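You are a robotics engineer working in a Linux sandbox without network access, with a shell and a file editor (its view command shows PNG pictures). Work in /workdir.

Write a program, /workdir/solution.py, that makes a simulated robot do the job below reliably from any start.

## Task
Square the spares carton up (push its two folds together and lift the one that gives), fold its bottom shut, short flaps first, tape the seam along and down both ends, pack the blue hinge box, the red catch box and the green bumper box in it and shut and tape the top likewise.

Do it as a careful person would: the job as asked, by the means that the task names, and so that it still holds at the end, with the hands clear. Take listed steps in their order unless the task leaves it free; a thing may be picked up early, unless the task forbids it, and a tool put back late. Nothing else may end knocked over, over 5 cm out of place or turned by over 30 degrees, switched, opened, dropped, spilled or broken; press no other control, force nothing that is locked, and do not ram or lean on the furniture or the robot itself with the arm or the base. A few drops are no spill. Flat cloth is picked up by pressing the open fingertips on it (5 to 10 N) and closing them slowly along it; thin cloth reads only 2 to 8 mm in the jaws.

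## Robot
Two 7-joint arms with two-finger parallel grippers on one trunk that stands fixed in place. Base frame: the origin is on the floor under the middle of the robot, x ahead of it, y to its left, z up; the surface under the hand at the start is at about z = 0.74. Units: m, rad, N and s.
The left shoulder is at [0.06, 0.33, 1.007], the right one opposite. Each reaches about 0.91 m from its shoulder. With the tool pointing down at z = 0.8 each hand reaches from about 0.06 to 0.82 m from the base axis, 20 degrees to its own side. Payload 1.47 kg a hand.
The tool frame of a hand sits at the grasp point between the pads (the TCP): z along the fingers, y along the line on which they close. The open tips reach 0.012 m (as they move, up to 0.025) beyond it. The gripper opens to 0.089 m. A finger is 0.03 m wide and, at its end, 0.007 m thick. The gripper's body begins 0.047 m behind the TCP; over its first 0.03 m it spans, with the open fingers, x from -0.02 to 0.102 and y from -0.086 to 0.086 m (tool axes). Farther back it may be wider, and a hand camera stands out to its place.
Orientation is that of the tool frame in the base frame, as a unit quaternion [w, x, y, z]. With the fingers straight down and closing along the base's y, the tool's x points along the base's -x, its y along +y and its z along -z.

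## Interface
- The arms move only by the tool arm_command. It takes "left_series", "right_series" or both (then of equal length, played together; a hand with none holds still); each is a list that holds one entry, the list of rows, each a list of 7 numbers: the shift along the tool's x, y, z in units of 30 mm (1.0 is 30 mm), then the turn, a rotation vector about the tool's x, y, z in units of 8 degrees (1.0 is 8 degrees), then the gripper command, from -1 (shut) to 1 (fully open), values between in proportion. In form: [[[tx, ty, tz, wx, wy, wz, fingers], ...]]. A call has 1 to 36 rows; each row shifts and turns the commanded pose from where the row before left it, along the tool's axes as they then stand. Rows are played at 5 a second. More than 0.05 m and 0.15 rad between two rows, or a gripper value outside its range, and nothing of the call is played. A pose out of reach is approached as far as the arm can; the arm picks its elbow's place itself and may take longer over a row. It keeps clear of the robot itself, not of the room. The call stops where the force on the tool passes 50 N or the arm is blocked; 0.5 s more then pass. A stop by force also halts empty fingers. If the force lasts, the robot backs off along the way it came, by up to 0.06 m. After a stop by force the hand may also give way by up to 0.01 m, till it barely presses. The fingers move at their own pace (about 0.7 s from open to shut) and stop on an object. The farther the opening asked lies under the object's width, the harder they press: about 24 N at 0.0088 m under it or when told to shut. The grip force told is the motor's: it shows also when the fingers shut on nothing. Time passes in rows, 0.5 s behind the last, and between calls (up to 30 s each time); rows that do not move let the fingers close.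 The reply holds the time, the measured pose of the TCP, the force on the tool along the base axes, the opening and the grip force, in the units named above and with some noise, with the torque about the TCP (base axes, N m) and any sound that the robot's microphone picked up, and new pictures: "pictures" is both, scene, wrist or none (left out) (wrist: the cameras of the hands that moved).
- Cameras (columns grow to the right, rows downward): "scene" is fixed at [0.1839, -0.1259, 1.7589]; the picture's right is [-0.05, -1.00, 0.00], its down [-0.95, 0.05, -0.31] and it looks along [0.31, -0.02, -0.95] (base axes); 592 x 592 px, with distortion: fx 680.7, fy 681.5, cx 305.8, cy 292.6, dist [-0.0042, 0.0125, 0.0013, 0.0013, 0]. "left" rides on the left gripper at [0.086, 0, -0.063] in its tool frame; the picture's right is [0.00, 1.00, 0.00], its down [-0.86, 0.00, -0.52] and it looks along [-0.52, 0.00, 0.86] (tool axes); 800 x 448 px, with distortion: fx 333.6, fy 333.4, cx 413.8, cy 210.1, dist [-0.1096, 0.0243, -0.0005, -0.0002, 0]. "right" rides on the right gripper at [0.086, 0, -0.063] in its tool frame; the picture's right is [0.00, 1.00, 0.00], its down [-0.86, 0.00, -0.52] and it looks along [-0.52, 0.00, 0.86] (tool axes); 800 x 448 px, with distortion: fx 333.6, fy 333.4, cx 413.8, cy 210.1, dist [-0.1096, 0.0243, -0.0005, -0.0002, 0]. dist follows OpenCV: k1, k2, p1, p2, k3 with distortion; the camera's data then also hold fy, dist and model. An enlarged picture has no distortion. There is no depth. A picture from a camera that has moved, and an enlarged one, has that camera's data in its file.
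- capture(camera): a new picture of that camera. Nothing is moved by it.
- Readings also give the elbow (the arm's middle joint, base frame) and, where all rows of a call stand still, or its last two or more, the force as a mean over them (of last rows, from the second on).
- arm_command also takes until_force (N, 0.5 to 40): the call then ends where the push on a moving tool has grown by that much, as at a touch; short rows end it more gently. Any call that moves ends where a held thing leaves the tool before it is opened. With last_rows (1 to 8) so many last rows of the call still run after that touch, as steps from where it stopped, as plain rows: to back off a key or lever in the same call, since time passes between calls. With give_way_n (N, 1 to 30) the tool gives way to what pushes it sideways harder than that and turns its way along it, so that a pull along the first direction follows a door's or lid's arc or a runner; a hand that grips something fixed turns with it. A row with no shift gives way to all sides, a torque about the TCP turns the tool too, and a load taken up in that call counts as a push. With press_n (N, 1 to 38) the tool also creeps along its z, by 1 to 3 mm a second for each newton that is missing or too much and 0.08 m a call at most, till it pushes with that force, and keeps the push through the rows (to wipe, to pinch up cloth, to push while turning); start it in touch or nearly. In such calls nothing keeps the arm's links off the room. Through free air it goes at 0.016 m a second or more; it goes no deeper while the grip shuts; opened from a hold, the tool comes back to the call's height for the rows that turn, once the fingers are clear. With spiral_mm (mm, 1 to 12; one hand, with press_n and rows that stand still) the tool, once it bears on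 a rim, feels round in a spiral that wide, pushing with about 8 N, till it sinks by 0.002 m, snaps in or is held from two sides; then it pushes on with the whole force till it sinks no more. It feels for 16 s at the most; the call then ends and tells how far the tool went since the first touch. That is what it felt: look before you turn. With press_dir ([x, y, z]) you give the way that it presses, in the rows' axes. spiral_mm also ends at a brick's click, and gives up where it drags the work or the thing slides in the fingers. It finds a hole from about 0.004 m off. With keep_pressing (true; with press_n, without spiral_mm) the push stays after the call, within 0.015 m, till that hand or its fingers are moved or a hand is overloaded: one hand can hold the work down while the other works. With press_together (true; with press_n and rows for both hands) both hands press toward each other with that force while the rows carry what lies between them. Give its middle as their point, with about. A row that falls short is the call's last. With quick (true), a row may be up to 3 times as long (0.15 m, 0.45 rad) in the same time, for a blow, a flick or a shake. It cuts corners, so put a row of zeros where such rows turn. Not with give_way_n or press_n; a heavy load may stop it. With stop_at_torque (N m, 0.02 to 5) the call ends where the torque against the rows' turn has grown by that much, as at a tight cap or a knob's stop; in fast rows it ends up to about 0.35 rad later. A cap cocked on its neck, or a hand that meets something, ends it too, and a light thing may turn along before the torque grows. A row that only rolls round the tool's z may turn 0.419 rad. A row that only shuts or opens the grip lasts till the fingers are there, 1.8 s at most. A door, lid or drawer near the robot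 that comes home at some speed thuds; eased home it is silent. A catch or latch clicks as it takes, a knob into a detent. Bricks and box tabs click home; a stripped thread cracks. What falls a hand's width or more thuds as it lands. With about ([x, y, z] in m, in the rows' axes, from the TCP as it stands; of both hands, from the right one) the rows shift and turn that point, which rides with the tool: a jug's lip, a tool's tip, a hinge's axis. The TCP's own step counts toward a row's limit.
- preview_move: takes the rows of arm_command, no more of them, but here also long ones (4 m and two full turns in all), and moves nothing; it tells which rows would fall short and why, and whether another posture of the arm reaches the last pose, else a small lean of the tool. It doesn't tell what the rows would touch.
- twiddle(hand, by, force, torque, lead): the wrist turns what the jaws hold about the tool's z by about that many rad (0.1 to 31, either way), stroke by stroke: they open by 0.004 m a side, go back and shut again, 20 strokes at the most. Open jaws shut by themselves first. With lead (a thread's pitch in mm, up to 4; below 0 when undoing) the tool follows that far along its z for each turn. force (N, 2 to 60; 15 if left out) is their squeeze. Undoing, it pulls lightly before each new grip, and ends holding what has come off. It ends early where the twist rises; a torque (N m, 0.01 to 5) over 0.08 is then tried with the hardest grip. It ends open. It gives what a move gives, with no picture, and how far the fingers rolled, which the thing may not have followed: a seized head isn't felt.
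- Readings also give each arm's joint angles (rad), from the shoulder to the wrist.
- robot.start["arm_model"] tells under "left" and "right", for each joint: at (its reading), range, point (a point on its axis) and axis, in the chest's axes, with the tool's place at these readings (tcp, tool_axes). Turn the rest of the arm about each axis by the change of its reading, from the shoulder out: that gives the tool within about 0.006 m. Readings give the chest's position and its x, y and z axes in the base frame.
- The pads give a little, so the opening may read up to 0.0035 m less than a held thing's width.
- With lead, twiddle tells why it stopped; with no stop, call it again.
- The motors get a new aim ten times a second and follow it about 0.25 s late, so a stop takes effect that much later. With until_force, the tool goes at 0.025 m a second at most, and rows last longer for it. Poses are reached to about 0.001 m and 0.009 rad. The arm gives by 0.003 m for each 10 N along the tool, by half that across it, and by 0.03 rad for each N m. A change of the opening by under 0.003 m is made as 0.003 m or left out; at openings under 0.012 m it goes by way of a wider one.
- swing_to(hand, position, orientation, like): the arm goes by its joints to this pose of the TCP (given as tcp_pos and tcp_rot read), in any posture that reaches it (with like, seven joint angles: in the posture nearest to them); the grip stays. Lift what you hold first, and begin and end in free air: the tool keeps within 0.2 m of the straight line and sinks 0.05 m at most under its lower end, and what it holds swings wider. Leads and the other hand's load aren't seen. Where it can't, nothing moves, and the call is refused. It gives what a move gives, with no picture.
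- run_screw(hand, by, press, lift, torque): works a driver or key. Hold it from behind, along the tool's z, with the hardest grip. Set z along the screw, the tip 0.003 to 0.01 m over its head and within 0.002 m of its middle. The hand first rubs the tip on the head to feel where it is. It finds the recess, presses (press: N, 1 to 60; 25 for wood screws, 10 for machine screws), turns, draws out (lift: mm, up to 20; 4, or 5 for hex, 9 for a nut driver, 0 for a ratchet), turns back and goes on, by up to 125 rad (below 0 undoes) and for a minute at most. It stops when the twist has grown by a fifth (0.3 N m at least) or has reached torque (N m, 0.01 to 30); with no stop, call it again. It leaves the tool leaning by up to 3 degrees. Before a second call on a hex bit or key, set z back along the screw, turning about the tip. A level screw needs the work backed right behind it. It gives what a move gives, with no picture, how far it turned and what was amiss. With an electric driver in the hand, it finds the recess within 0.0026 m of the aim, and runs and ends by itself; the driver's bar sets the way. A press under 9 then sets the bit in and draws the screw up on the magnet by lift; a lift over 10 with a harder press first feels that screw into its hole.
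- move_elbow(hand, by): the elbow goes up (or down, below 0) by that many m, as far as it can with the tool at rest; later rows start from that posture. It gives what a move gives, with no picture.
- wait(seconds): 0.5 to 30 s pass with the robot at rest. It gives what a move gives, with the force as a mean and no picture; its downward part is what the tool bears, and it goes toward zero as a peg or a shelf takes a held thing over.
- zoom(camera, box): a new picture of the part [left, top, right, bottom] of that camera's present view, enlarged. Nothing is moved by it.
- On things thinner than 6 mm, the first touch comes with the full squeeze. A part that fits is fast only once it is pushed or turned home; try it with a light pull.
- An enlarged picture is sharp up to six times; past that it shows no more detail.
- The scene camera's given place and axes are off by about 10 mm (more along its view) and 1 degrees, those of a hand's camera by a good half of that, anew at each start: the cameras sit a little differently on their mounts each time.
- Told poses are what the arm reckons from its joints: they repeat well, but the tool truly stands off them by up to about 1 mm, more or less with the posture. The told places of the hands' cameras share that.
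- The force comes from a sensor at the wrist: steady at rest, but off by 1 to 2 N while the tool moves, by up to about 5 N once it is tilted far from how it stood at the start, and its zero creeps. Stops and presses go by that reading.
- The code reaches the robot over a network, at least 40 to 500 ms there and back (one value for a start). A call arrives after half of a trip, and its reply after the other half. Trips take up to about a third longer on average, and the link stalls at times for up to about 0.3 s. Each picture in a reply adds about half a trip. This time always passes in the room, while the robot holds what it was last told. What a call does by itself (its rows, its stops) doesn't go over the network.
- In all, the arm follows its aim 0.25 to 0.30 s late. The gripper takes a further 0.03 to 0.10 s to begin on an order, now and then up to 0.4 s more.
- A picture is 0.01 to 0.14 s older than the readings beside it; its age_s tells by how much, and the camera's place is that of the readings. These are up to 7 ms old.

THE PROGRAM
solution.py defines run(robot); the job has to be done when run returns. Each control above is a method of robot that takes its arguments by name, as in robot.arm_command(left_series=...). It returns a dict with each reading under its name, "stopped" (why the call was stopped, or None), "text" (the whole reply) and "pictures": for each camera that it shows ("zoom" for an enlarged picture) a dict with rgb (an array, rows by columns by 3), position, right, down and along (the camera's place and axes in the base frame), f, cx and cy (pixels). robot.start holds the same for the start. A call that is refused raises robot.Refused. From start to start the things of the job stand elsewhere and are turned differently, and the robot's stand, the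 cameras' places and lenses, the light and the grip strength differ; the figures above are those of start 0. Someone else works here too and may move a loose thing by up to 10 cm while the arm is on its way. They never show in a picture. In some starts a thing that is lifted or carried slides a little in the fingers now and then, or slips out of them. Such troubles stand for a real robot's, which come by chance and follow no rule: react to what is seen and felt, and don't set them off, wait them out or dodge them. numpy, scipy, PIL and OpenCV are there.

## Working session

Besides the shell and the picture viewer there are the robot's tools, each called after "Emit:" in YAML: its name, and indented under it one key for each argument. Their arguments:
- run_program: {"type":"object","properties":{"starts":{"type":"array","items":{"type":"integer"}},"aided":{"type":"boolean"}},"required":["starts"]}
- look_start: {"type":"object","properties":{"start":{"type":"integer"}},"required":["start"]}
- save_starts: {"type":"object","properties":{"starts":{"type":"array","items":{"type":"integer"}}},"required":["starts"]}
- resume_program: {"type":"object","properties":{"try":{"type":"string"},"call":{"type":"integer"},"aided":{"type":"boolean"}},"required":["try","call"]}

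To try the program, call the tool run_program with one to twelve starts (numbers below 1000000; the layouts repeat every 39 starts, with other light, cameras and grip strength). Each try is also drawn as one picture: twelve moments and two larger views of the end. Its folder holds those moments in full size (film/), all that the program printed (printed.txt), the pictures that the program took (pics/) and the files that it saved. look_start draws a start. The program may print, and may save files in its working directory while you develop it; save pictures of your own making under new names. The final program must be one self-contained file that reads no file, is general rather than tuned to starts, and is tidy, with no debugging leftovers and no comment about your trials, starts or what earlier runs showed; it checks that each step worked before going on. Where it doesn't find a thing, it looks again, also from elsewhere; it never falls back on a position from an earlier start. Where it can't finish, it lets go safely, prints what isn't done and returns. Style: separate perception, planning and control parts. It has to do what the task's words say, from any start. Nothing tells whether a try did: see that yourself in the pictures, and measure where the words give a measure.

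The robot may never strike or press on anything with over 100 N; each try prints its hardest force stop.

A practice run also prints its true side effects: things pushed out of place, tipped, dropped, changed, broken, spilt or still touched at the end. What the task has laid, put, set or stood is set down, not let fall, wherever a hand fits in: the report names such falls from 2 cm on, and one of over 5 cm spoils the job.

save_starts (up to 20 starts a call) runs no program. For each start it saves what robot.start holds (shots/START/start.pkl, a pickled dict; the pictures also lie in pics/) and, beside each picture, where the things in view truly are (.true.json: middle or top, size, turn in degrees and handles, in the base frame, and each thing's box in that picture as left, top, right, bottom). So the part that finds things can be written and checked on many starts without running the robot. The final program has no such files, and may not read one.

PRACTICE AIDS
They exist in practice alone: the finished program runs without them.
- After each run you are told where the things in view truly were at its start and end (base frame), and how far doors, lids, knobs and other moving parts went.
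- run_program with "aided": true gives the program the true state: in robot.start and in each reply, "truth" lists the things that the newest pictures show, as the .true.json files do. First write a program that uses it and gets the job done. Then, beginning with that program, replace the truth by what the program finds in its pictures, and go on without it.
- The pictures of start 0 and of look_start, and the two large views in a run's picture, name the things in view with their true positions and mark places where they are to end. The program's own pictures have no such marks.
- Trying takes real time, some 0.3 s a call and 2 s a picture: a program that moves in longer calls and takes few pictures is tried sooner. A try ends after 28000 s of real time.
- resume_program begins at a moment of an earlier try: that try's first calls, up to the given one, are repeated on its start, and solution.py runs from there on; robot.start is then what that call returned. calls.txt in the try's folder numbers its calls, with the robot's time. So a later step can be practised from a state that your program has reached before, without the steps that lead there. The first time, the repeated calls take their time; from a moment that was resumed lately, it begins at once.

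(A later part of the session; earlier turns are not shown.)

```bash
cd /workdir; sed -n 420,640p prog/p4_job.py
```

```text
        nearer = sweep(partial(poses_at, radius=0.026), rad(25), rad(90))  # leaves the seam free for the gun
        arms.move({"left": sweep(poses_at, rad(90), rad(35))["left"] + nearer["left"]}, speed=0.06)
        arms.push({"left": [(-Z, 16.0)]}, most=0.03, free=free)
        arms.move({"right": sweep(poses_at, rad(90), rad(40))["right"]}, speed=0.08)
        self.hold_flap(free)
        self.scene.see_flaps([90, 90, 55, 90], hands=("right",))
        if self.carton.flaps[0] < rad(75):
            raise Failure("the left hand does not hold its flap down")
        return free

    def hold_flap(self, free):
        self.arms.push({"left": [(-Z, 20.0), (self.carton.across, 0.0)]}, most=0.03, free=free)

    def pick_gun(self):
        arms = self.arms
        for _ in range(4):
            if not self.scene.see_gun(above_gun(self.scene.gun)):
                continue
            gun = self.scene.gun
            pose = gun.place.then(GUN_HOLD).opened(GUN_GAP)
            arms.move({"right": pose.moved(Z * 0.05)})
            if not arms.touch({"right": [pose, pose]}, force=5.0) and arms.grip("right", GUN_HANDLE_WIDTH):
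                hold = self.scene.see_gun_hold()
                if hold and hold.is_near(GUN_HOLD, 0.008, rad(6)):
                    self.gun_home = self.gun_home or gun
                    arms.move({"right": arms.aim["right"].moved(Z * 0.10)}, speed=0.08)
                    return
            arms.release("right", GUN_GAP)
            arms.move({"right": pose.moved(Z * 0.10)})
        raise Failure("the tape gun could not be gripped")

    def return_gun(self):
        """Lays the gun where it came from, and makes sure that it lies there."""
        arms, scene, home = self.arms, self.scene, self.gun_home
        if "right" in arms.loads:
            if arms.aim["right"].p[2] > home.place.p[2] + 0.13:
                arms.travel({"right": carrying_pose(self.carton)})
            pose = home.place.then(scene.see_gun_hold() or GUN_HOLD)
            arms.travel({"right": pose.moved(Z * 0.10)})
            arms.move({"right": pose.moved(Z * 0.02)}, speed=0.08)
            arms.set_down("right", pose, GUN_GAP)
            arms.move({"right": arms.aim["right"].moved(Z * 0.08)})
        elif self.carton.xy[1] < FOR_TURNING.xy[1] - 0.05:  # it has fallen: the hand needs room beside it
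            scene.see_carton()
            self.carry(replace(FOR_TURNING, stance=self.carton.stance, flaps=self.carton.flaps), np.radians([15, 15]))
        scene.gun = home
        for _ in range(10):
            if not scene.see_gun(gun_overview(scene.gun)):
                continue
            if scene.gun.is_at(home, 0.03, rad(15)):
                self.gun_home = None
                return
            self.lead_gun(next(filter(arms.models["right"].follows, rescue_paths(scene.gun, home)), None))
        raise Failure("the tape gun could not be put back")

    def lead_gun(self, path):
        """Grips the handle of the fallen gun at the start of the path, and lets go of it at its end."""
        if not path:
            raise Failure("the tape gun lies out of reach")
        arms, start = self.arms, path[0].opened(GUN_GAP)
        self.go_over({"right": start})
        arms.touch({"right": [start, start]}, force=5.0)
        if arms.aim["right"].is_near(start, 0.01, 0.1) and arms.grip("right", GUN_HANDLE_WIDTH):
            arms.attempt({"right": path}, speed=0.08, spin=0.5)
        arms.release("right", GUN_GAP)
        arms.attempt({"right": arms.aim["right"].backed(0.04)}, speed=0.08)

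    def tape(self, free):
        """Tapes the seam with the gun in the right hand, then takes both hands off the carton."""
        arms = self.arms
        arms.travel({"right": carrying_pose(self.carton)})
        hold = self.checked_hold(GUN_HOLD)
        self.hold_flap(free)
        try:
            self.lay_tape(hold)
        finally:
            arms.rise(("right",), carrying_pose(self.carton).p[2], speed=0.06)
            arms.travel({"right": carrying_pose(self.carton)})
            arms.move({"left": arms.aim["left"].moved(Z * 0.04)}, speed=0.05)

    def checked_hold(self, last):
        """How the gun lies in the fingers now."""
        hold = self.scene.see_gun_hold(last)
        if not hold or not hold.is_near(GUN_HOLD, 0.025, rad(12)):
            raise Failure("the tape gun has slipped in the fingers")
        return hold

    def lay_tape(self, hold):
        """Rolls up the far end, along the seam and down the near end, and cuts the tape there."""
        arms, carton = self.arms, self.carton
        end = LENGTH / 2 + CARD + ROLLER_RADIUS

        def go(*stations, speed):
            """Takes the roller through stations: along the seam, up from it, and the gun's tilt in degrees."""
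            arms.move({"right": [taping_pose(carton, hold, along, up, rad(tilt)) for along, up, tilt in stations]},
                      speed=speed, spin=0.4)

        def press(way, force, give, free=None):
            """Presses the roller on the carton, and tells how far it had to go."""
            before = arms.aim["right"].p
            arms.push({"right": [(way, force)]}, most=0.035, free=free, give=give)
            return (arms.aim["right"].p - before) @ way

        go((-end - 0.015, 0.07, 20), speed=0.15)
        hold = self.checked_hold(hold)
        go((-end - 0.015, 0.0, 8), (-end - 0.012, -0.03, 2), (-end - 0.005, -0.044, 0), speed=0.08)
        wall = -end - 0.005 + press(carton.along, 5.8, 0.0015)
        felt = (arms.pose("right").then(hold.inverse()).apply(GUN_ROLLER) - carton.top) @ carton.along
        go((wall, -0.005, 6), speed=0.03)
        carton = replace(carton, xy=carton.xy + carton.along[:2] * np.clip(felt + end - 0.003, -0.008, 0.008))
        go((-end - 0.006, 0.0, 8), (-end - 0.006, 0.065, 20), (-0.089, 0.065, 20), speed=0.08)
        hold, free = self.checked_hold(hold), arms.forces()
        go((-0.089, 0.014, 20), speed=0.04)  # the roller brings the right-hand flap down
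        top = 0.014 - press(-Z, 10.0, 0.0006, free)
        go((-0.05, top, 27), (0.0, top, 38), speed=0.035)
        top -= press(-Z, 7.5, 0.0007, free)  # the gun gives more as it tilts
        go((0.05, top, 50), speed=0.035)
        top -= press(-Z, 6.2, 0.0009, free)
        go((0.094, top - 0.001, 58), speed=0.035)
        go((0.105, 0.018, 58), speed=0.05)
        hold = self.checked_hold(hold)
        go((end + 0.01, 0.012, 58), (end + 0.012, -0.008, 58), speed=0.05)
        wall = end + 0.012 - press(-carton.along, 6.0, 0.0009)
        go((wall, -0.043, 58), speed=0.03)
        go((end + 0.01, -0.042, 58), (end + 0.02, -0.04, 30), speed=0.05)  # tilted so, the blade meets the wall
        press(-carton.along, 4.0, 0.0009)
        go((end + 0.045, -0.02, 30), (end + 0.045, 0.07, 20), speed=0.08)

    # ---- packing

    def pack(self):
        for _ in range(12):
            if not self.scene.boxes:
                return
            self.bring_carton(UPRIGHT)
            if max(self.carton.flaps[[0, 2]]) > rad(-30):
                self.splay_long_flaps()
                continue
            # A box that lies on its side goes last, into the middle, where the short flaps pass over it.
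            colour = min(self.scene.boxes, key=lambda colour: self.scene.boxes[colour].size[2] > 0.039)
            self.park_boxes(lambda box: box.colour == colour and self.is_unhandy(box))
            self.step_aside("right")
            if len(self.scene.boxes) == 1:
                self.spread_boxes()
            self.pack_box(colour)
        raise Failure(f"these boxes are not in the carton: {', '.join(self.scene.boxes)}")

    def splay_long_flaps(self):
        """Bends them outward, to make room for the hand."""
        arms, carton = self.arms, self.carton
        poses_at = partial(inside_long_flaps, carton)
        first = max(carton.flaps[[0, 2]]) + rad(20)
        self.go_over(poses_at(first))
        arms.approach(poses_at(first))
        arms.move(sweep(poses_at, first, rad(-92)), speed=0.05)
        arms.wait(5)
        arms.move(sweep(poses_at, rad(-92), rad(-20)), speed=0.08)
        self.scene.see_flaps([-48, 0, -48, 0])

    def spread_boxes(self):
        """Pushes the first two boxes to the carton's ends."""
        arms, pose = self.arms, spreading_pose(self.carton)
        self.go_over({"left": pose})
        arms.move({"left": pose.moved(Z * 0.11)}, speed=0.06)
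        arms.approach({"left": pose}, force=4.0)
        arms.move({"left": [pose.opened(gap) for gap in (0.03, 0.045, 0.058, 0.068, 0.068)]})
        arms.release("left", 0.055)
        arms.move({"left": arms.aim["left"].moved(Z * 0.2)})

    def pack_box(self, colour):
        arms, scene = self.arms, self.scene
        grasp = packing_grasp(scene.boxes[colour], scene.obstacles(colour), arms.models)
        if not grasp:
            raise Failure(f"the {colour} box lies where it cannot be taken")
        if not self.pick_box(colour, grasp):
            return
        box = scene.boxes[colour]
        above, pose = packing_path(self.carton, grasp, box, SLOTS[-len(scene.boxes)])
        self.go_over({"left": above})
        arms.move({"left": above})
        if not arms.touch({"left": pose.moved(Z * 0.01)}, force=5.0):
            arms.touch({"left": pose.moved(-Z * 0.012)}, force=2.5, speed=0.015)
        if arms.aim["left"].p[2] > pose.p[2] + 0.02:
            arms.move({"left": above}, speed=0.06)
            raise Failure(f"the {colour} box did not go down to the carton's floor")
        arms.release("left", box.size[1] + 0.006)
        arms.move({"left": [arms.aim["left"].backed(0.03), above]}, speed=0.06)
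        flaps = self.carton.flaps
        views = scene.see_carton(views=scene.glance("left"))
        scene.carton = replace(self.carton, flaps=flaps)  # their angles do not show well from straight above
        if not shows_inside(views, self.carton, colour):
            raise Failure(f"the {colour} box is not seen in the carton")
        del scene.boxes[colour]


def run(robot):
    job = Job(robot)
    steps = job.steps()
    for i, (name, step) in enumerate(steps):
        try:
            job.persist(step)
        except Failure as failure:
            print(f"Stopped while {name}: {failure}. Not done: {', '.join(name for name, _ in steps[i:])}.")
            return
    print("The carton is packed, and taped at the bottom and the top.")
```

```bash
cd /workdir; cat prog/p0_base.py
```

```text
"""Squares a flat carton up, shuts and tapes its bottom, packs three boxes and shuts and tapes its top.

The parts of this file: geometry and the shapes of things, perception (the two hand cameras),
planning (poses and paths), control (the arms), and the job itself.
"""
import itertools
import math
import re
from contextlib import suppress
from dataclasses import dataclass, field, replace
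from functools import lru_cache, partial
from math import cos, pi, radians as rad, sin

import cv2
import numpy as np
from scipy.ndimage import map_coordinates
from scipy.spatial.transform import Rotation


class Failure(Exception):
    """A step could not be done."""


# ======================================================================================
# Geometry
# ======================================================================================

X, Y, Z = np.eye(3)
HANDS = ("left", "right")
SIDE = {"left": -1, "right": 1}  # the end or side of the carton at which each hand works
TABLE = 0.74


def norm(v):
    return float(np.linalg.norm(v))


def unit(v):
    return np.asarray(v, float) / norm(v)


def level(heading):
    """The horizontal unit vector with this heading."""
    return np.array([cos(heading), sin(heading), 0.0])


def on_table(xy, height=0.0):
    return np.array([xy[0], xy[1], TABLE + height])


def wrap(angle, period=2 * pi):
    return (angle + period / 2) % period - period / 2


def rotation(vector):
    return cv2.Rodrigues(np.asarray(vector, float))[0]


def rotation_vector(matrix):
    return Rotation.from_matrix(matrix).as_rotvec()


def frame(z, x):
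    """Axes with this z, and with x as near as can be to the one given."""
    z = unit(z)
    x = unit(x - z * (x @ z))
    return np.column_stack([x, np.cross(z, x), z])


def leaning(ahead, lean, camera=None):
    """Axes of a hand that points down, its tips leading toward `ahead`; the camera trails unless told."""
    return frame(ahead * sin(lean) - Z * cos(lean), -ahead if camera is None else camera)


@dataclass(frozen=True)
class Pose:
    """Place and axes of a TCP, and the opening of the jaws (None: as they are)."""
    p: np.ndarray
    R: np.ndarray
    gap: float = None

    def moved(self, shift):
        return replace(self, p=self.p + shift)

    def backed(self, distance):
        return self.moved(-self.R[:, 2] * distance)

    def at_height(self, z):
        return self.moved(Z * (z - self.p[2]))

    def opened(self, gap):
        return replace(self, gap=gap)

    def apply(self, points):
        """Where points that are given in its own axes are."""
        return self.p + points @ self.R.T

    def then(self, other):
        """The pose that is `other` when seen from this one."""
        return Pose(self.apply(other.p), self.R @ other.R)

    def inverse(self):
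        return Pose(-self.R.T @ self.p, self.R.T)

    def is_near(self, other, distance, angle):
        return norm(self.p - other.p) < distance and norm(rotation_vector(self.R.T @ other.R)) < angle

    def nudged(self, v):
        """Shifted by v[:3] and turned by v[3:], in its own axes."""
        return self.then(Pose(v[:3], rotation(v[3:])))


# ======================================================================================
# Shapes of the hand and of the things
# ======================================================================================

OPEN, SHUT = 0.0887, 0.0
FINGER_HALF_WIDTH = 0.0155
FINGER_THICKNESS = 0.0075
CAMERA_PLACE = np.array([0.086, 0.0, -0.063])
CAMERA_PITCH = rad(31)
# Points on the knuckles, the camera and the hand's body, in the tool's axes.
HAND_OUTLINE = np.array([(x, side * half_width, -behind) for side in (-1, 0, 1) for x, half_width, behind in (
    (0.0, 0.078, 0.05), (0.106, 0.012, 0.085), (-0.02, 0.03, 0.047), (-0.055, 0.03, 0.08), (-0.055, 0.03, 0.115),
    (-0.04, 0.051, 0.15), (0.04, 0.051, 0.15))])


def tip_reach(gap):
    """How far the fingertips stand beyond the TCP; they swing on links as the jaws open."""
    return math.sqrt(0.055 ** 2 - (gap / 2 - 0.0082) ** 2) - 0.030


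def fingertips_at(point, axes, gap, x=0.0, y=0.0):
    """The pose that puts the spot (x, y) of the plane of the fingertips at `point`."""
    return Pose(point - axes @ [x, y, tip_reach(gap)], axes, gap)


@dataclass(frozen=True)
class Block:
    """A cuboid: its middle, its axes as columns and its half sizes. With no height it is a disc."""
    middle: np.ndarray
    axes: np.ndarray
    half: np.ndarray

    def points(self, shares, inset=0.0):
        """The points of a grid through the block; `shares` runs from -1 to 1 along each of its axes."""
        grid = np.array(list(itertools.product(*shares))) * np.maximum(self.half - inset, 0)
        return self.middle + grid @ self.axes.T

    def corners(self):
        return self.points([(-1, 1)] * 3)


CARD = 0.0035
LENGTH, WIDTH = 0.200, 0.140  # inside the carton
LONG_WALL, SHORT_WALL = 0.101, 0.0935  # heights, from crease to crease
FLAP = 0.071
FLAP_INSET = 0.003
FLAT_CORNER = rad(2)
FLAT_SIZE = (LENGTH + WIDTH, LONG_WALL + 2 * FLAP, 2 * CARD)
LYING, BOTTOM_UP, UPRIGHT = "lying", "bottom up", "upright"
LONG_FLAPS, SHORT_FLAPS = {"left": 0, "right": 2}, {"left": 3, "right": 1}  # the walls, by the hand that folds them


@dataclass(frozen=True)
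class Carton:
    """The carton. `xy` is its axis when it stands, and the middle of its lowest wall when it lies.

    `corner` is the angle at its folds (near 0: flat). `flaps` holds the angles (0: open, pi/2: shut)
    of the four flaps at its upper end, or the end left of `heading` when it lies, then of the other four.
    """
    stance: str
    xy: np.ndarray
    heading: float
    corner: float = pi / 2
    flaps: np.ndarray = field(default_factory=lambda: np.zeros(8))

    @property
    def along(self):
        return level(self.heading)

    @property
    def across(self):
        return level(self.heading + pi / 2)

    @property
    def middle(self):
        if self.stance == LYING:
            slant = self.along * cos(self.corner) + Z * sin(self.corner)
            return on_table(self.xy, CARD) + slant * WIDTH / 2
        return on_table(self.xy, LONG_WALL / 2 + (FLAP if self.stance == BOTTOM_UP else CARD / 2))

    @property
    def top(self):
        """The middle of the upper face of the standing carton, once that is shut."""
        return self.middle + Z * (LONG_WALL + CARD) / 2

    def parameters(self):
        return np.r_[self.xy, self.heading, self.corner, self.flaps]

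    def with_parameters(self, v):
        return replace(self, xy=v[:2], heading=v[2], corner=v[3], flaps=v[4:])

    def with_flap(self, i, angle):
        return replace(self, flaps=np.where(np.arange(8) == i, angle, self.flaps))

    def is_at(self, place, distance, angle):
        return (self.stance == place.stance and norm(self.xy - place.xy) < distance
                and abs(wrap(self.heading - place.heading)) < angle)

    def walls(self):
        """The four walls, with axes that run round the carton, outward and toward its upper end."""
        along = self.along
        inward, axis = (Z, self.across) if self.stance == LYING else (self.across, Z)
        slant = along * cos(self.corner) + inward * sin(self.corner)
        end = along * sin(self.corner) - inward * cos(self.corner)
        return [Block(self.middle + offset + outward * CARD / 2, np.column_stack([run, outward, axis]),
                      np.array([length, CARD, height]) / 2)
                for offset, run, outward, length, height in ((-slant * WIDTH / 2, along, -inward, LENGTH, LONG_WALL),
                                                             (along * LENGTH / 2, slant, end, WIDTH, SHORT_WALL),
                                                             (slant * WIDTH / 2, along, inward, LENGTH, LONG_WALL),
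                                                             (-along * LENGTH / 2, slant, -end, WIDTH, SHORT_WALL))]

    def blocks(self):
        walls = self.walls()
        return walls + [flap_of(wall, angle, end) for end, angles in ((1, self.flaps[:4]), (-1, self.flaps[4:]))
                        for wall, angle in zip(walls, angles)]


def flap_of(wall, angle, end=1):
    """The flap at one end of a wall, with axes along its crease, out of its face and toward its free edge."""
    run, outward, axis = wall.axes.T
    way, face = end * axis * cos(angle) - outward * sin(angle), outward * cos(angle) + end * axis * sin(angle)
    return Block(wall.middle + end * axis * wall.half[2] + way * FLAP / 2, np.column_stack([run, face, way]),
                 np.array([wall.half[0] - FLAP_INSET, CARD / 2, FLAP / 2]))


BOX_SIZES = {"blue": (0.095, 0.052, 0.036), "red": (0.075, 0.048, 0.038), "green": (0.060, 0.040, 0.028)}


@dataclass(frozen=True)
class Box:
    """A box on the table; `size` is its length (along `heading`), width and height as it lies."""
    colour: str
    xy: np.ndarray
    heading: float
    size: tuple

    def parameters(self):
        return np.r_[self.xy, self.heading]

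    def with_parameters(self, v):
        return replace(self, xy=v[:2], heading=v[2])

    def is_at(self, place, distance, angle):
        return (self.size == place.size and norm(self.xy - place.xy) < distance
                and abs(wrap(self.heading - place.heading, pi)) < angle)

    def blocks(self):
        return [Block(on_table(self.xy, self.size[2] / 2), rotation(Z * self.heading), np.array(self.size) / 2)]


# The tape gun's own axes: x from the handle to the nose, z along the roller, origin in its middle.
GUN_ROLLER = np.array([0.1415, -0.0505, 0.0])
GUN_GRIP = np.array([-0.058, -0.017, 0.003])
GUN_HANDLE_WIDTH = 0.022
ROLLER_RADIUS = 0.012
GUN_CORE = Block(np.array([0.0363, 0.010, 0.0264]), np.eye(3), np.array([0.0373, 0.0373, 0.0]))
GUN_HANDLE = Block(np.array([-0.0885, -0.017, 0.0]), np.eye(3), np.array([0.063, 0.0107, 0.0114]))
# On its other side a plate leaves only this of the handle to be seen, and a rim of the core.
GUN_BARE_HANDLE = Block(np.array([-0.096, -0.017, 0.0]), np.eye(3), np.array([0.0555, 0.0107, 0.0114]))
GUN_CORE_RIM = Block(np.array([0.037, 0.032, -0.0264]), np.eye(3), np.array([0.018, 0.004, 0.0]))
RIGHT_WAY_UP, ON_EDGE, UPSIDE_DOWN = "right way up", "on edge", "upside down"
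# How it rests on the table: the height of its middle, its pitch and its roll.
GUN_RESTS = {RIGHT_WAY_UP: (0.029, 0.0, 0.0), ON_EDGE: (0.046, rad(-7), pi / 2), UPSIDE_DOWN: (0.029, 0.0, pi)}


@dataclass(frozen=True)
class Gun:
    """The tape gun, at `pose` nudged by `nudge`. Its blocks are its red parts: the roll's core and the handle."""
    pose: Pose
    stance: str = RIGHT_WAY_UP
    nudge: np.ndarray = field(default_factory=lambda: np.zeros(6))

    @staticmethod
    def lying(xy, heading, stance=RIGHT_WAY_UP):
        height, pitch, roll = GUN_RESTS[stance]
        return Gun(Pose(on_table(xy, height), rotation(Z * heading) @ rotation(Y * pitch) @ rotation(X * roll)), stance)

    @property
    def place(self):
        return self.pose.nudged(self.nudge)

    @property
    def xy(self):
        return self.place.p[:2]

    @property
    def heading(self):
        return math.atan2(*self.place.R[1::-1, 0])

    def is_at(self, other, distance, angle):
        return self.place.is_near(other.place, distance, angle)

    def parameters(self):
        return self.nudge

    def with_parameters(self, v):
        return replace(self, nudge=v)

    def blocks(self):
        place = self.place
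        parts = [GUN_CORE, GUN_HANDLE] if self.stance == RIGHT_WAY_UP else [GUN_BARE_HANDLE]
        return [Block(place.apply(part.middle), place.R, part.half) for part in parts]
```

```bash
cd /workdir; cat prog/p1_perception.py
```

```text
# ======================================================================================
# Perception: pictures
# ======================================================================================

# A colour's hue, how far that may stray, and its least strength, in the plane of
# log(red / green) and log(blue / green) that has the table's grey as its origin.
TINTS = {"card": (rad(-62), rad(19), 0.18), "red": (rad(-14), rad(24), 0.45),
         "blue": (rad(146), rad(32), 0.33), "green": (rad(-152), rad(32), 0.28)}


@dataclass
class Camera:
    """What is learnt about a hand's camera: how it sees grey, and how it truly sits on its mount."""
    grey: np.ndarray = None
    mount: np.ndarray = field(default_factory=lambda: np.zeros(6))


class View:
    """One picture from a hand's camera, taken with the TCP at `tool`."""

    def __init__(self, picture, camera, tool):
        self.picture, self.camera, self.tool = picture, camera, tool
        self.told = Pose(np.array(picture["position"]),
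                         np.column_stack([picture["right"], picture["down"], picture["along"]]))
        self.lens = np.array([[picture["f"], 0, picture["cx"]], [0, picture["fy"], picture["cy"]], [0, 0, 1]])
        self.distortion = np.array(picture["dist"])
        red, green, blue = cv2.split(np.log(cv2.GaussianBlur(picture["rgb"].astype(np.float32), (0, 0), 0.8) + 8))
        self.image = cv2.merge([red - green, blue - green, green])
        self.clear = self._beside_fingers()
        if camera.grey is None:
            camera.grey = self._table_grey()
        self.image[..., :2] -= camera.grey
        self._masks = {}

    def _beside_fingers(self):
        """1 where the hand's own fingers are not in the way."""
        clear = np.ones(self.image.shape[:2], np.float32)
        inner, tip = self.tool.gap / 2, tip_reach(self.tool.gap)
        for side in (-1, 1):
            corners = np.array([(x * FINGER_HALF_WIDTH, side * (inner + y), z) for x in (-1, 1)
                                for y, z in ((0, tip), (0.008, tip), (0, -0.04), (0.03, -0.04))])
            pixels = self.project(self.tool.apply(corners))
            cv2.fillConvexPoly(clear, cv2.convexHull(pixels.astype(np.int32)), 0)
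        clear[-25:] = 0
        size = 25 if self.camera.mount.any() else 65
        return cv2.erode(clear, cv2.getStructuringElement(cv2.MORPH_ELLIPSE, (size, size)))

    def _table_grey(self):
        ground = np.array([on_table(xy) for xy in grid((0.36, 0.74), (-0.6, 0.34), 0.01)])
        pixels = self.project(ground)
        tints = self.sample(self.image, pixels[self.sample(self.clear, pixels) == 1])[:, :2]
        return np.median(tints[np.linalg.norm(tints - [0, -0.06], axis=1) < 0.2], axis=0)

    @property
    def eye(self):
        return self.told.nudged(self.camera.mount)

    def project(self, points, eye=None):
        """The pixels at which points appear; those far outside the picture are only told to be outside."""
        eye = eye or self.eye
        local = (points - eye.p) @ eye.R
        x, y = np.moveaxis(np.clip(local[..., :2] / np.maximum(local[..., 2:], 1e-3), -1.6, 1.6), -1, 0)
        k1, k2, p1, p2, k3 = self.distortion
        r = x * x + y * y
        scale = 1 + r * (k1 + r * (k2 + r * k3))
        bent = np.stack([x * scale + 2 * p1 * x * y + p2 * (r + 2 * x * x),
                         y * scale + 2 * p2 * x * y + p1 * (r + 2 * y * y)], -1)
        return bent * np.diag(self.lens)[:2] + self.lens[:2, 2]

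    def point_at(self, pixel, height):
        """The point that is seen at a pixel, if it lies `height` above the table."""
        x, y = cv2.undistortPoints(np.array([[pixel]], float), self.lens, self.distortion).ravel()
        eye = self.eye
        ray = eye.R @ [x, y, 1]
        return eye.p + ray * (TABLE + height - eye.p[2]) / min(ray[2], -1e-3)

    @staticmethod
    def sample(image, pixels, outside=0.0):
        columns, rows = np.moveaxis(pixels, -1, 0)
        layers = [map_coordinates(layer, [rows, columns], order=1, cval=outside) for layer in cv2.split(image)]
        return layers[0] if len(layers) == 1 else np.stack(layers, -1)

    def mask(self, colour):
        """1 where the picture has this colour, 0 where it has not, 0.5 where a finger hides it."""
        if colour not in self._masks:
            hue, stray, least = TINTS[colour]
            a, b = cv2.split(cv2.GaussianBlur(self.image, (0, 0), 0.8))[:2]
            has = (abs(wrap(np.arctan2(b, a) - hue)) < stray) & (np.hypot(a, b) > least)
            self._masks[colour] = np.where(self.clear > 0, has, 0.5).astype(np.float32)
        return self._masks[colour]

    def shows(self, colour, points):
        return self.sample(self.mask(colour), self.project(points), outside=0.5)

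    def patches(self, colour):
        """The convex outlines of the patches of this colour."""
        joined = cv2.morphologyEx((self.mask(colour) == 1).astype(np.uint8), cv2.MORPH_CLOSE, np.ones((5, 5), np.uint8))
        contours, _ = cv2.findContours(joined, cv2.RETR_EXTERNAL, cv2.CHAIN_APPROX_SIMPLE)
        hulls = [cv2.convexHull(contour).astype(np.float32) for contour in contours]
        return [hull for hull in hulls if cv2.contourArea(hull) > 100]


def grid(xs, ys, step):
    return np.array(list(itertools.product(np.arange(xs[0], xs[1] + 1e-9, step), np.arange(ys[0], ys[1] + 1e-9, step))))


def centroid(hull):
    moments = cv2.moments(hull)
    return np.array([moments["m10"], moments["m01"]]) / moments["m00"]


# ======================================================================================
# Perception: fitting a shape to the edges in pictures
# ======================================================================================

EDGE_STEP = 0.005
CLEAR_EDGE = 0.05  # the change of colour from pixel to pixel that counts as an edge


@lru_cache(None)
def edges_of(half):
    """Points on a block's edges in its own axes, the way each edge runs, and the two faces that meet there."""
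    if half[2] == 0:
        angles = np.arange(0, 2 * pi, 0.5 * EDGE_STEP / half[0])
        return [(level(a) * half[0], level(a + pi / 2), np.zeros(3)) for a in angles]
    return [(faces * half + run * place, run, faces)
            for run, length in zip(np.eye(3), half) if length > CARD / 2
            for faces in np.array(list(itertools.product((-1, 0, 1), repeat=3))) if np.all(abs(faces) == 1 - run)
            for place in np.linspace(-length, length, 4 + int(2 * length / EDGE_STEP))[1:-1]]


def hidden(points, owners, blocks, eye):
    """Which points a block other than their own hides from `eye`."""
    behind = np.zeros(len(points), bool)
    for i, block in enumerate(blocks):
        if block.half[2] > 0:
            start, way = (points - block.middle) @ block.axes, (eye - points) @ block.axes + 1e-9
            crossings = (np.array([-1, 1])[:, None, None] * (block.half + 0.0004) - start) / way
            enter, leave = crossings.min(0).max(1), crossings.max(0).min(1)
            behind |= (enter < leave) & (leave > 0) & (owners != i)
    return behind


class Contour:
    """The points on the blocks' edges that stand out against what lies behind them in a view."""

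    def __init__(self, view, blocks, only=None):
        self.view = view
        eye, parts = view.eye.p, []
        for i in range(len(blocks)) if only is None else only:
            local, run, faces = edge_table(tuple(blocks[i].half))
            facing = (faces * ((eye - blocks[i].middle) @ blocks[i].axes) > blocks[i].half) & (faces != 0)
            keep = (facing.sum(1) == 1) | ~faces.any(1)
            parts.append((np.full(keep.sum(), i), local[keep], run[keep]))
        self.owners, self.local, run = map(np.concatenate, zip(*parts))
        points = self.points(blocks)
        pixels = view.project(points)
        along = view.project(self.points(blocks, run * 0.001)) - pixels
        outward = view.project(self.points(blocks, self.local * 0.02)) - pixels
        normals = along[:, ::-1] * [1, -1] / (np.linalg.norm(along, axis=1, keepdims=True) + 1e-9)
        normals *= np.sign((normals * outward).sum(1, keepdims=True))
        keep = (view.sample(view.clear, pixels) == 1) & ~hidden(points, self.owners, blocks, eye)
        self.owners, self.local, self.pixels, self.normals = (a[keep] for a in (self.owners, self.local, pixels, normals))

    def points(self, blocks, shift=0.0):
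        middles, axes = np.array([b.middle for b in blocks]), np.array([b.axes for b in blocks])
        return middles[self.owners] + np.einsum("nij,nj->ni", axes[self.owners], self.local + shift)

    def search(self, colour, reach):
        """For each point, how far out the likeliest edge within `reach` pixels lies, and how clear it is (0 to 1)."""
        steps = np.arange(-reach - 2, reach + 3)
        pixels = self.pixels[:, None] + self.normals[:, None] * steps[:, None]
        profile = self.view.sample(self.view.image, pixels, outside=np.nan)
        slope = np.nan_to_num(profile[:, 2:] - profile[:, :-2]) / 2
        strength = np.maximum(-slope[..., :2] @ level(TINTS[colour][0])[:2], 0)
        # Card also stands out against card, by its shade; the other things are darker than the table.
        strength += 0.6 * (abs(slope[..., 2]) if colour == "card" else np.maximum(slope[..., 2], 0))
        before, here, after = strength[:, :-2], strength[:, 1:-1], strength[:, 2:]
        clearness = np.minimum(here / CLEAR_EDGE, 1) * ((here >= before) & (here > after))
        best = np.arange(len(here)), (clearness * here ** 0.3 / (1 + (steps[2:-2] / reach) ** 2)).argmax(1)
        between = (after - before)[best] / (2 * np.maximum(2 * here - before - after, 1e-6)[best])
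        return steps[2:-2][best[1]] + np.clip(between, -0.5, 0.5), clearness[best]

    def support(self, colour):
        """For each point, how well the picture bears it out (0 to 1)."""
        offsets, clearness = self.search(colour, 3)
        return clearness ** 2 * np.exp(-(offsets / 2.0) ** 2)


@lru_cache(None)
def edge_table(half):
    return [np.array(column) for column in zip(*edges_of(half))]


def fit(views, thing, colour, spread, reaches=(12, 8, 5, 3, 3), cameras=()):
    """Moves `thing` onto its edges in the views; `spread` tells how far each of its parameters may be off.

    The mounts of the given cameras are corrected along with it.
    Returns the thing, and the share of its contour that the views bear out.
    """
    count = len(spread)
    start = np.concatenate([thing.parameters()] + [np.zeros(6) for _ in cameras])
    spread = np.concatenate([spread] + [MOUNT_SPREAD for _ in cameras])
    values = np.concatenate([thing.parameters()] + [camera.mount for camera in cameras])

    def blocks_at(v):
        for i, camera in enumerate(cameras):
            camera.mount = v[count + 6 * i:count + 6 * i + 6]
        return thing.with_parameters(v[:count]).blocks()

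    def shifts(v):
        blocks = blocks_at(v)
        return np.concatenate([((c.view.project(c.points(blocks)) - c.pixels) * c.normals).sum(1) for c in contours])

    for reach in reaches:
        contours = [Contour(view, blocks_at(values)) for view in views]
        offsets, clearness = map(np.concatenate, zip(*(contour.search(colour, reach) for contour in contours)))
        jacobian = np.column_stack([shifts(values + step) for step in np.diag(spread * 0.001)]) / 0.001
        step = np.zeros(len(values))
        for _ in range(8):
            weights = 0.1 * clearness ** 2 / (1 + ((offsets - jacobian @ step) / (0.3 * reach)) ** 2) ** 2
            step = np.linalg.solve(jacobian.T @ (jacobian * weights[:, None]) + np.eye(len(values)),
                                   jacobian.T @ (weights * offsets) - (values - start) / spread)
        values = values + step * spread
    support = np.concatenate([Contour(view, blocks_at(values)).support(colour) for view in views])
    return thing.with_parameters(values[:count]), support.sum() / max(len(support), 30)


MOUNT_SPREAD = np.array([0.008, 0.008, 0.02, 0.014, 0.014, 0.014])


def best_placement(views, colour, points, pivot, spots, turns):
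    """The spot for `pivot`, and the turn about it, that put the most of `points` on this colour; and that share."""
    shifts = np.c_[spots - pivot[:2], np.zeros(len(spots))][:, None]
    shares = np.array([np.mean([view.shows(colour, pivot + (points - pivot) @ rotation(Z * turn).T + shifts).mean(1)
                                for view in views], axis=0) for turn in turns])
    turn, spot = np.unravel_index(shares.argmax(), shares.shape)
    return spots[spot], turns[turn], shares.max()


# ======================================================================================
# Perception: the things
# ======================================================================================

SURE, CERTAIN = 0.55, 0.68  # a fit that the views bear out this well is trusted; no better one is sought
TABLE_SPOTS = grid((0.2, 0.9), (-0.5, 0.4), 0.016)


def best_of(fits):
    return max(fits, key=lambda found: found[1], default=(None, 0.0))


def place_carton(views, guess, spots, turns):
    """The guessed carton at the place where its colour is seen, and how much of it has that colour there."""
    points = np.vstack([block.points([(-1, -0.33, 0.33, 1), (0,), (-1, 1)], inset=0.01) for block in guess.blocks()])
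    xy, turn, share = best_placement(views, "card", points, on_table(guess.xy), spots, turns)
    return replace(guess, xy=xy, heading=guess.heading + turn), share


def spot_flat_carton(views):
    """Roughly where the flat carton lies, but not which way round."""
    return place_carton(views, Carton(LYING, np.zeros(2), 0.0, FLAT_CORNER), TABLE_SPOTS, np.radians(np.arange(0, 180, 6)))


def find_flat_carton(views, cameras):
    """The flat carton, whose slots tell which way round it lies. The cameras are calibrated on it."""
    found, _ = spot_flat_carton(views)
    turned = replace(found, xy=2 * found.middle[:2] - found.xy, heading=found.heading - pi)

    def calibrate(carton):
        return fit(views, carton, "card", np.r_[0.02, 0.02, 0.2, np.full(9, 0.002)], (30, 20, 14, 9, 6, 4, 3, 3), cameras)
    return calibrate(best_of(map(calibrate, (found, turned)))[0])


def fit_carton(views, guess, reaches=(12, 8, 5, 3, 3)):
    """The carton as it is near the guess, its upper flaps at whatever angles they have."""
    lying = guess.stance == LYING
    spread = np.r_[0.02, 0.02, 0.2, 0.2 if lying else 0.06, np.full(4, 0.03 if lying else 0.15), np.full(4, 0.03)]
    carton, _ = fit(views, guess, "card", spread, reaches)
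    for i in () if lying else (0, 2, 1, 3):
        carton = max((carton.with_flap(i, angle) for angle in np.radians(np.arange(-72, 106, 3))),
                     key=lambda trial: flap_support(views, trial, i) - 8 * abs(trial.flaps[i] - guess.flaps[i]))
    return fit(views, carton, "card", spread, (5, 3, 3))


def flap_support(views, carton, i):
    blocks = carton.blocks()
    face = blocks[4 + i].points([np.linspace(-1, 1, 7), (0,), (0, 1)], inset=0.004)
    return sum((Contour(view, blocks, [4 + i]).support("card") - 0.4).sum() - 4 * (view.shows("card", face) == 0).sum()
               for view in views)


def find_carton(views, guesses):
    """The carton, which should be like the first guess but may be like another, and may have moved."""
    first = guesses[0]
    if first.stance == LYING:
        guesses = guesses + [replace(first, corner=rad(corner)) for corner in (2, 25, 45, 65, 85)]
    else:
        guesses = guesses + [first.with_flap(0, rad(50)).with_flap(2, rad(50))]
    found = fit_carton(views, first)
    for guess in guesses + [None, None]:
        if found[1] > CERTAIN:
            break
        if guess:
            guess, _ = place_carton(views, guess, guess.xy + grid((-0.27, 0.27), (-0.27, 0.27), 0.015),
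                                    np.radians(np.arange(-42, 43, 7)))
        found = best_of([found, fit_carton(views, guess or found[0], (30, 20, 14, 9, 6, 4, 3))])
    return found


def tape_contrast(view, points, aside):
    """By how much the picture is more orange at the points than to either side of them; 0 where it does not show them."""
    pixels = [view.project(points + aside * offset) for offset in (-0.01, 0.01, -0.042, 0.042)]
    tints = [view.sample(view.image, where)[:, :2] for where in pixels]
    redder, bluer = ((tints[0] + tints[1] - tints[2] - tints[3]) / 2).T
    shown = np.all([view.sample(view.clear, where) == 1 for where in pixels], axis=0)
    return shown * (redder + 0.5 * np.maximum(-bluer, 0))


def find_tape(views, carton):
    """For the seam and for each end wall below it, the length that shows no tape."""
    step = 0.002
    stretches = [(Z, carton.top + np.outer(np.arange(-0.09, 0.091, step), carton.along))]
    stretches += [(outward, carton.top + outward * (LENGTH / 2 + CARD) - np.outer(np.arange(0.008, 0.041, step), Z))
                  for outward in (-carton.along, carton.along)]
    contrasts = [np.max([tape_contrast(view, points, carton.across) * (unit(view.eye.p - points[0]) @ outward > 0.25)
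                         for view in views], axis=0) for outward, points in stretches]
    return [step * np.sum(contrast < 0.2) for contrast in contrasts]


def overlap(view, hull, box):
    """The share of a patch that lies within the box's outline, and the share of the outline that it fills."""
    outline = cv2.convexHull(view.project(box.blocks()[0].corners()).astype(np.float32))
    common, _ = cv2.intersectConvexConvex(hull, outline)
    return common / cv2.contourArea(hull), common / cv2.contourArea(outline)


def fit_box(view, guess):
    return fit([view], guess, guess.colour, np.array([0.01, 0.01, 0.3]), (20, 12, 8, 5, 3, 3))


def fit_box_to_patch(view, hull, colour, size):
    """The box that a patch belongs to; from above, its label leaves only a band of its colour."""
    middle = view.point_at(centroid(hull), size[2] / 2)[:2]
    guesses = [Box(colour, middle + level(heading + pi / 2)[:2] * size[1] * aside, heading, size)
               for heading in np.radians(np.arange(0, 180, 12)) for aside in (-0.28, 0.0, 0.28)]
    fits = []
    for guess in sorted(guesses, key=lambda guess: -np.prod(overlap(view, hull, guess)))[:6]:
        box, support = fit_box(view, guess)
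        within, filled = overlap(view, hull, box)
        fits.append((box, support * within * min(1.0, 0.4 + filled) * (1.0 if size == BOX_SIZES[colour] else 0.7)))
    return best_of(fits)


def find_box(views, colour, passed_over):
    """The box of this colour on the table, whichever face it lies on, outside some circles (middle, radius)."""
    length, width, height = BOX_SIZES[colour]
    patches = [(view, hull, view.point_at(centroid(hull), height / 2)[:2]) for view in views for hull in view.patches(colour)]
    return best_of(fit_box_to_patch(view, hull, colour, size) for view, hull, xy in patches
                   if 0.15 < xy[0] < 1.05 and -0.8 < xy[1] < 0.55
                   and all(norm(xy - middle) > radius for middle, radius in passed_over)
                   for size in ((length, width, height), (length, height, width), (width, height, length)))


def find_box_again(view, box):
    """The box as it lies now, if that is about where it did; glare may wash out a part of its colour."""
    seen, support = fit_box(view, box)
    return seen, support if seen.is_at(box, 0.008, rad(10)) else 0.0


def shows_inside(views, carton, colour):
    """Whether a box of this colour is seen inside the open carton; its label leaves only a band of the colour."""
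    step = 0.003
    spots = grid((step - LENGTH / 2, LENGTH / 2), (step - WIDTH / 2, WIDTH / 2), step)
    points = on_table(carton.xy, 0.04) + spots @ [carton.along, carton.across]
    counts = [((view.shows(colour, points) == 1) & ~hidden(points, -1, carton.walls(), view.eye.p)).sum() for view in views]
    return max(counts) * step ** 2 > 0.04 * BOX_SIZES[colour][0] * BOX_SIZES[colour][1]


def stance_likeness(view, gun):
    """How well the top of the gun's roll suits its stance (0 to 1): there one sees the core, the tape or the plate."""
    hub = gun.place.apply(GUN_CORE.middle * [1, 0.5, 0]) + np.outer([-0.015, 0.0, 0.015], level(gun.heading))
    if gun.stance == ON_EDGE:
        return 0.8 * view.shows("card", hub + Z * 0.0525).mean()
    return 1.0 if gun.stance == RIGHT_WAY_UP else 1 - view.shows("red", hub + Z * 0.028).mean()


def find_gun(views):
    """The gun on the table, however it lies. Each red patch is tried as the part that marks a stance."""
    handle = GUN_BARE_HANDLE.points([np.linspace(-1, 1, 10), (0,), (0,)], inset=0.004)
    marks = {RIGHT_WAY_UP: GUN_CORE.middle + [level(a) * 0.03 for a in np.arange(0, 2 * pi, pi / 5)], ON_EDGE: handle,
             UPSIDE_DOWN: GUN_CORE_RIM.points([np.linspace(-1, 1, 5), (-1, 1), (0,)])}
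    fits = []
    for view, stance, half_turn in itertools.product(views, marks, (0, 180)):
        place = Gun.lying(np.zeros(2), 0.0, stance).place
        pivot, points = place.apply(marks[stance].mean(0)), place.apply(np.vstack([marks[stance], handle]))
        spots = np.array([view.point_at(centroid(hull), pivot[2] - TABLE)[:2] for hull in view.patches("red")])
        if len(spots):
            xy, turn, share = best_placement([view], "red", points, pivot, spots, np.radians(half_turn + np.arange(180)))
            guess = Gun.lying(xy - (rotation(Z * turn) @ pivot)[:2], turn, stance)
            upward = abs(place.R[2]) > 0.9  # it may shift along the table and turn on it
            gun, support = fit([view], guess, "red", np.r_[np.where(upward, 1e-4, 0.01), np.where(upward, 0.1, 1e-4)],
                               (8, 5, 3, 3))
            fits.append((gun, support * share * stance_likeness(view, gun)))
    return best_of(fits)


def find_gun_hold(view, hold):
    """Where the hand is in the axes of the gun that it holds about as `hold` says."""
    spread = np.array([0.01, 0.002, 0.01, 0.03, 0.2, 0.03])
    guesses = [Pose(hold.p + X * slide, rotation(Y * rad(turn)) @ hold.R) for slide in (0, -0.015, 0.015) for turn in (0, -6)]
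    gun, support = best_of(fit([view], Gun(view.tool.then(guess.inverse())), "red", spread, (40, 25, 15, 8, 5, 3, 3))
                           for guess in guesses)
    gun = gun.with_parameters(gun.nudge * [1, 0, 1, 0, 1, 0])  # it can only slide and turn in the plane of the jaws
    return gun.place.inverse().then(view.tool), support
```

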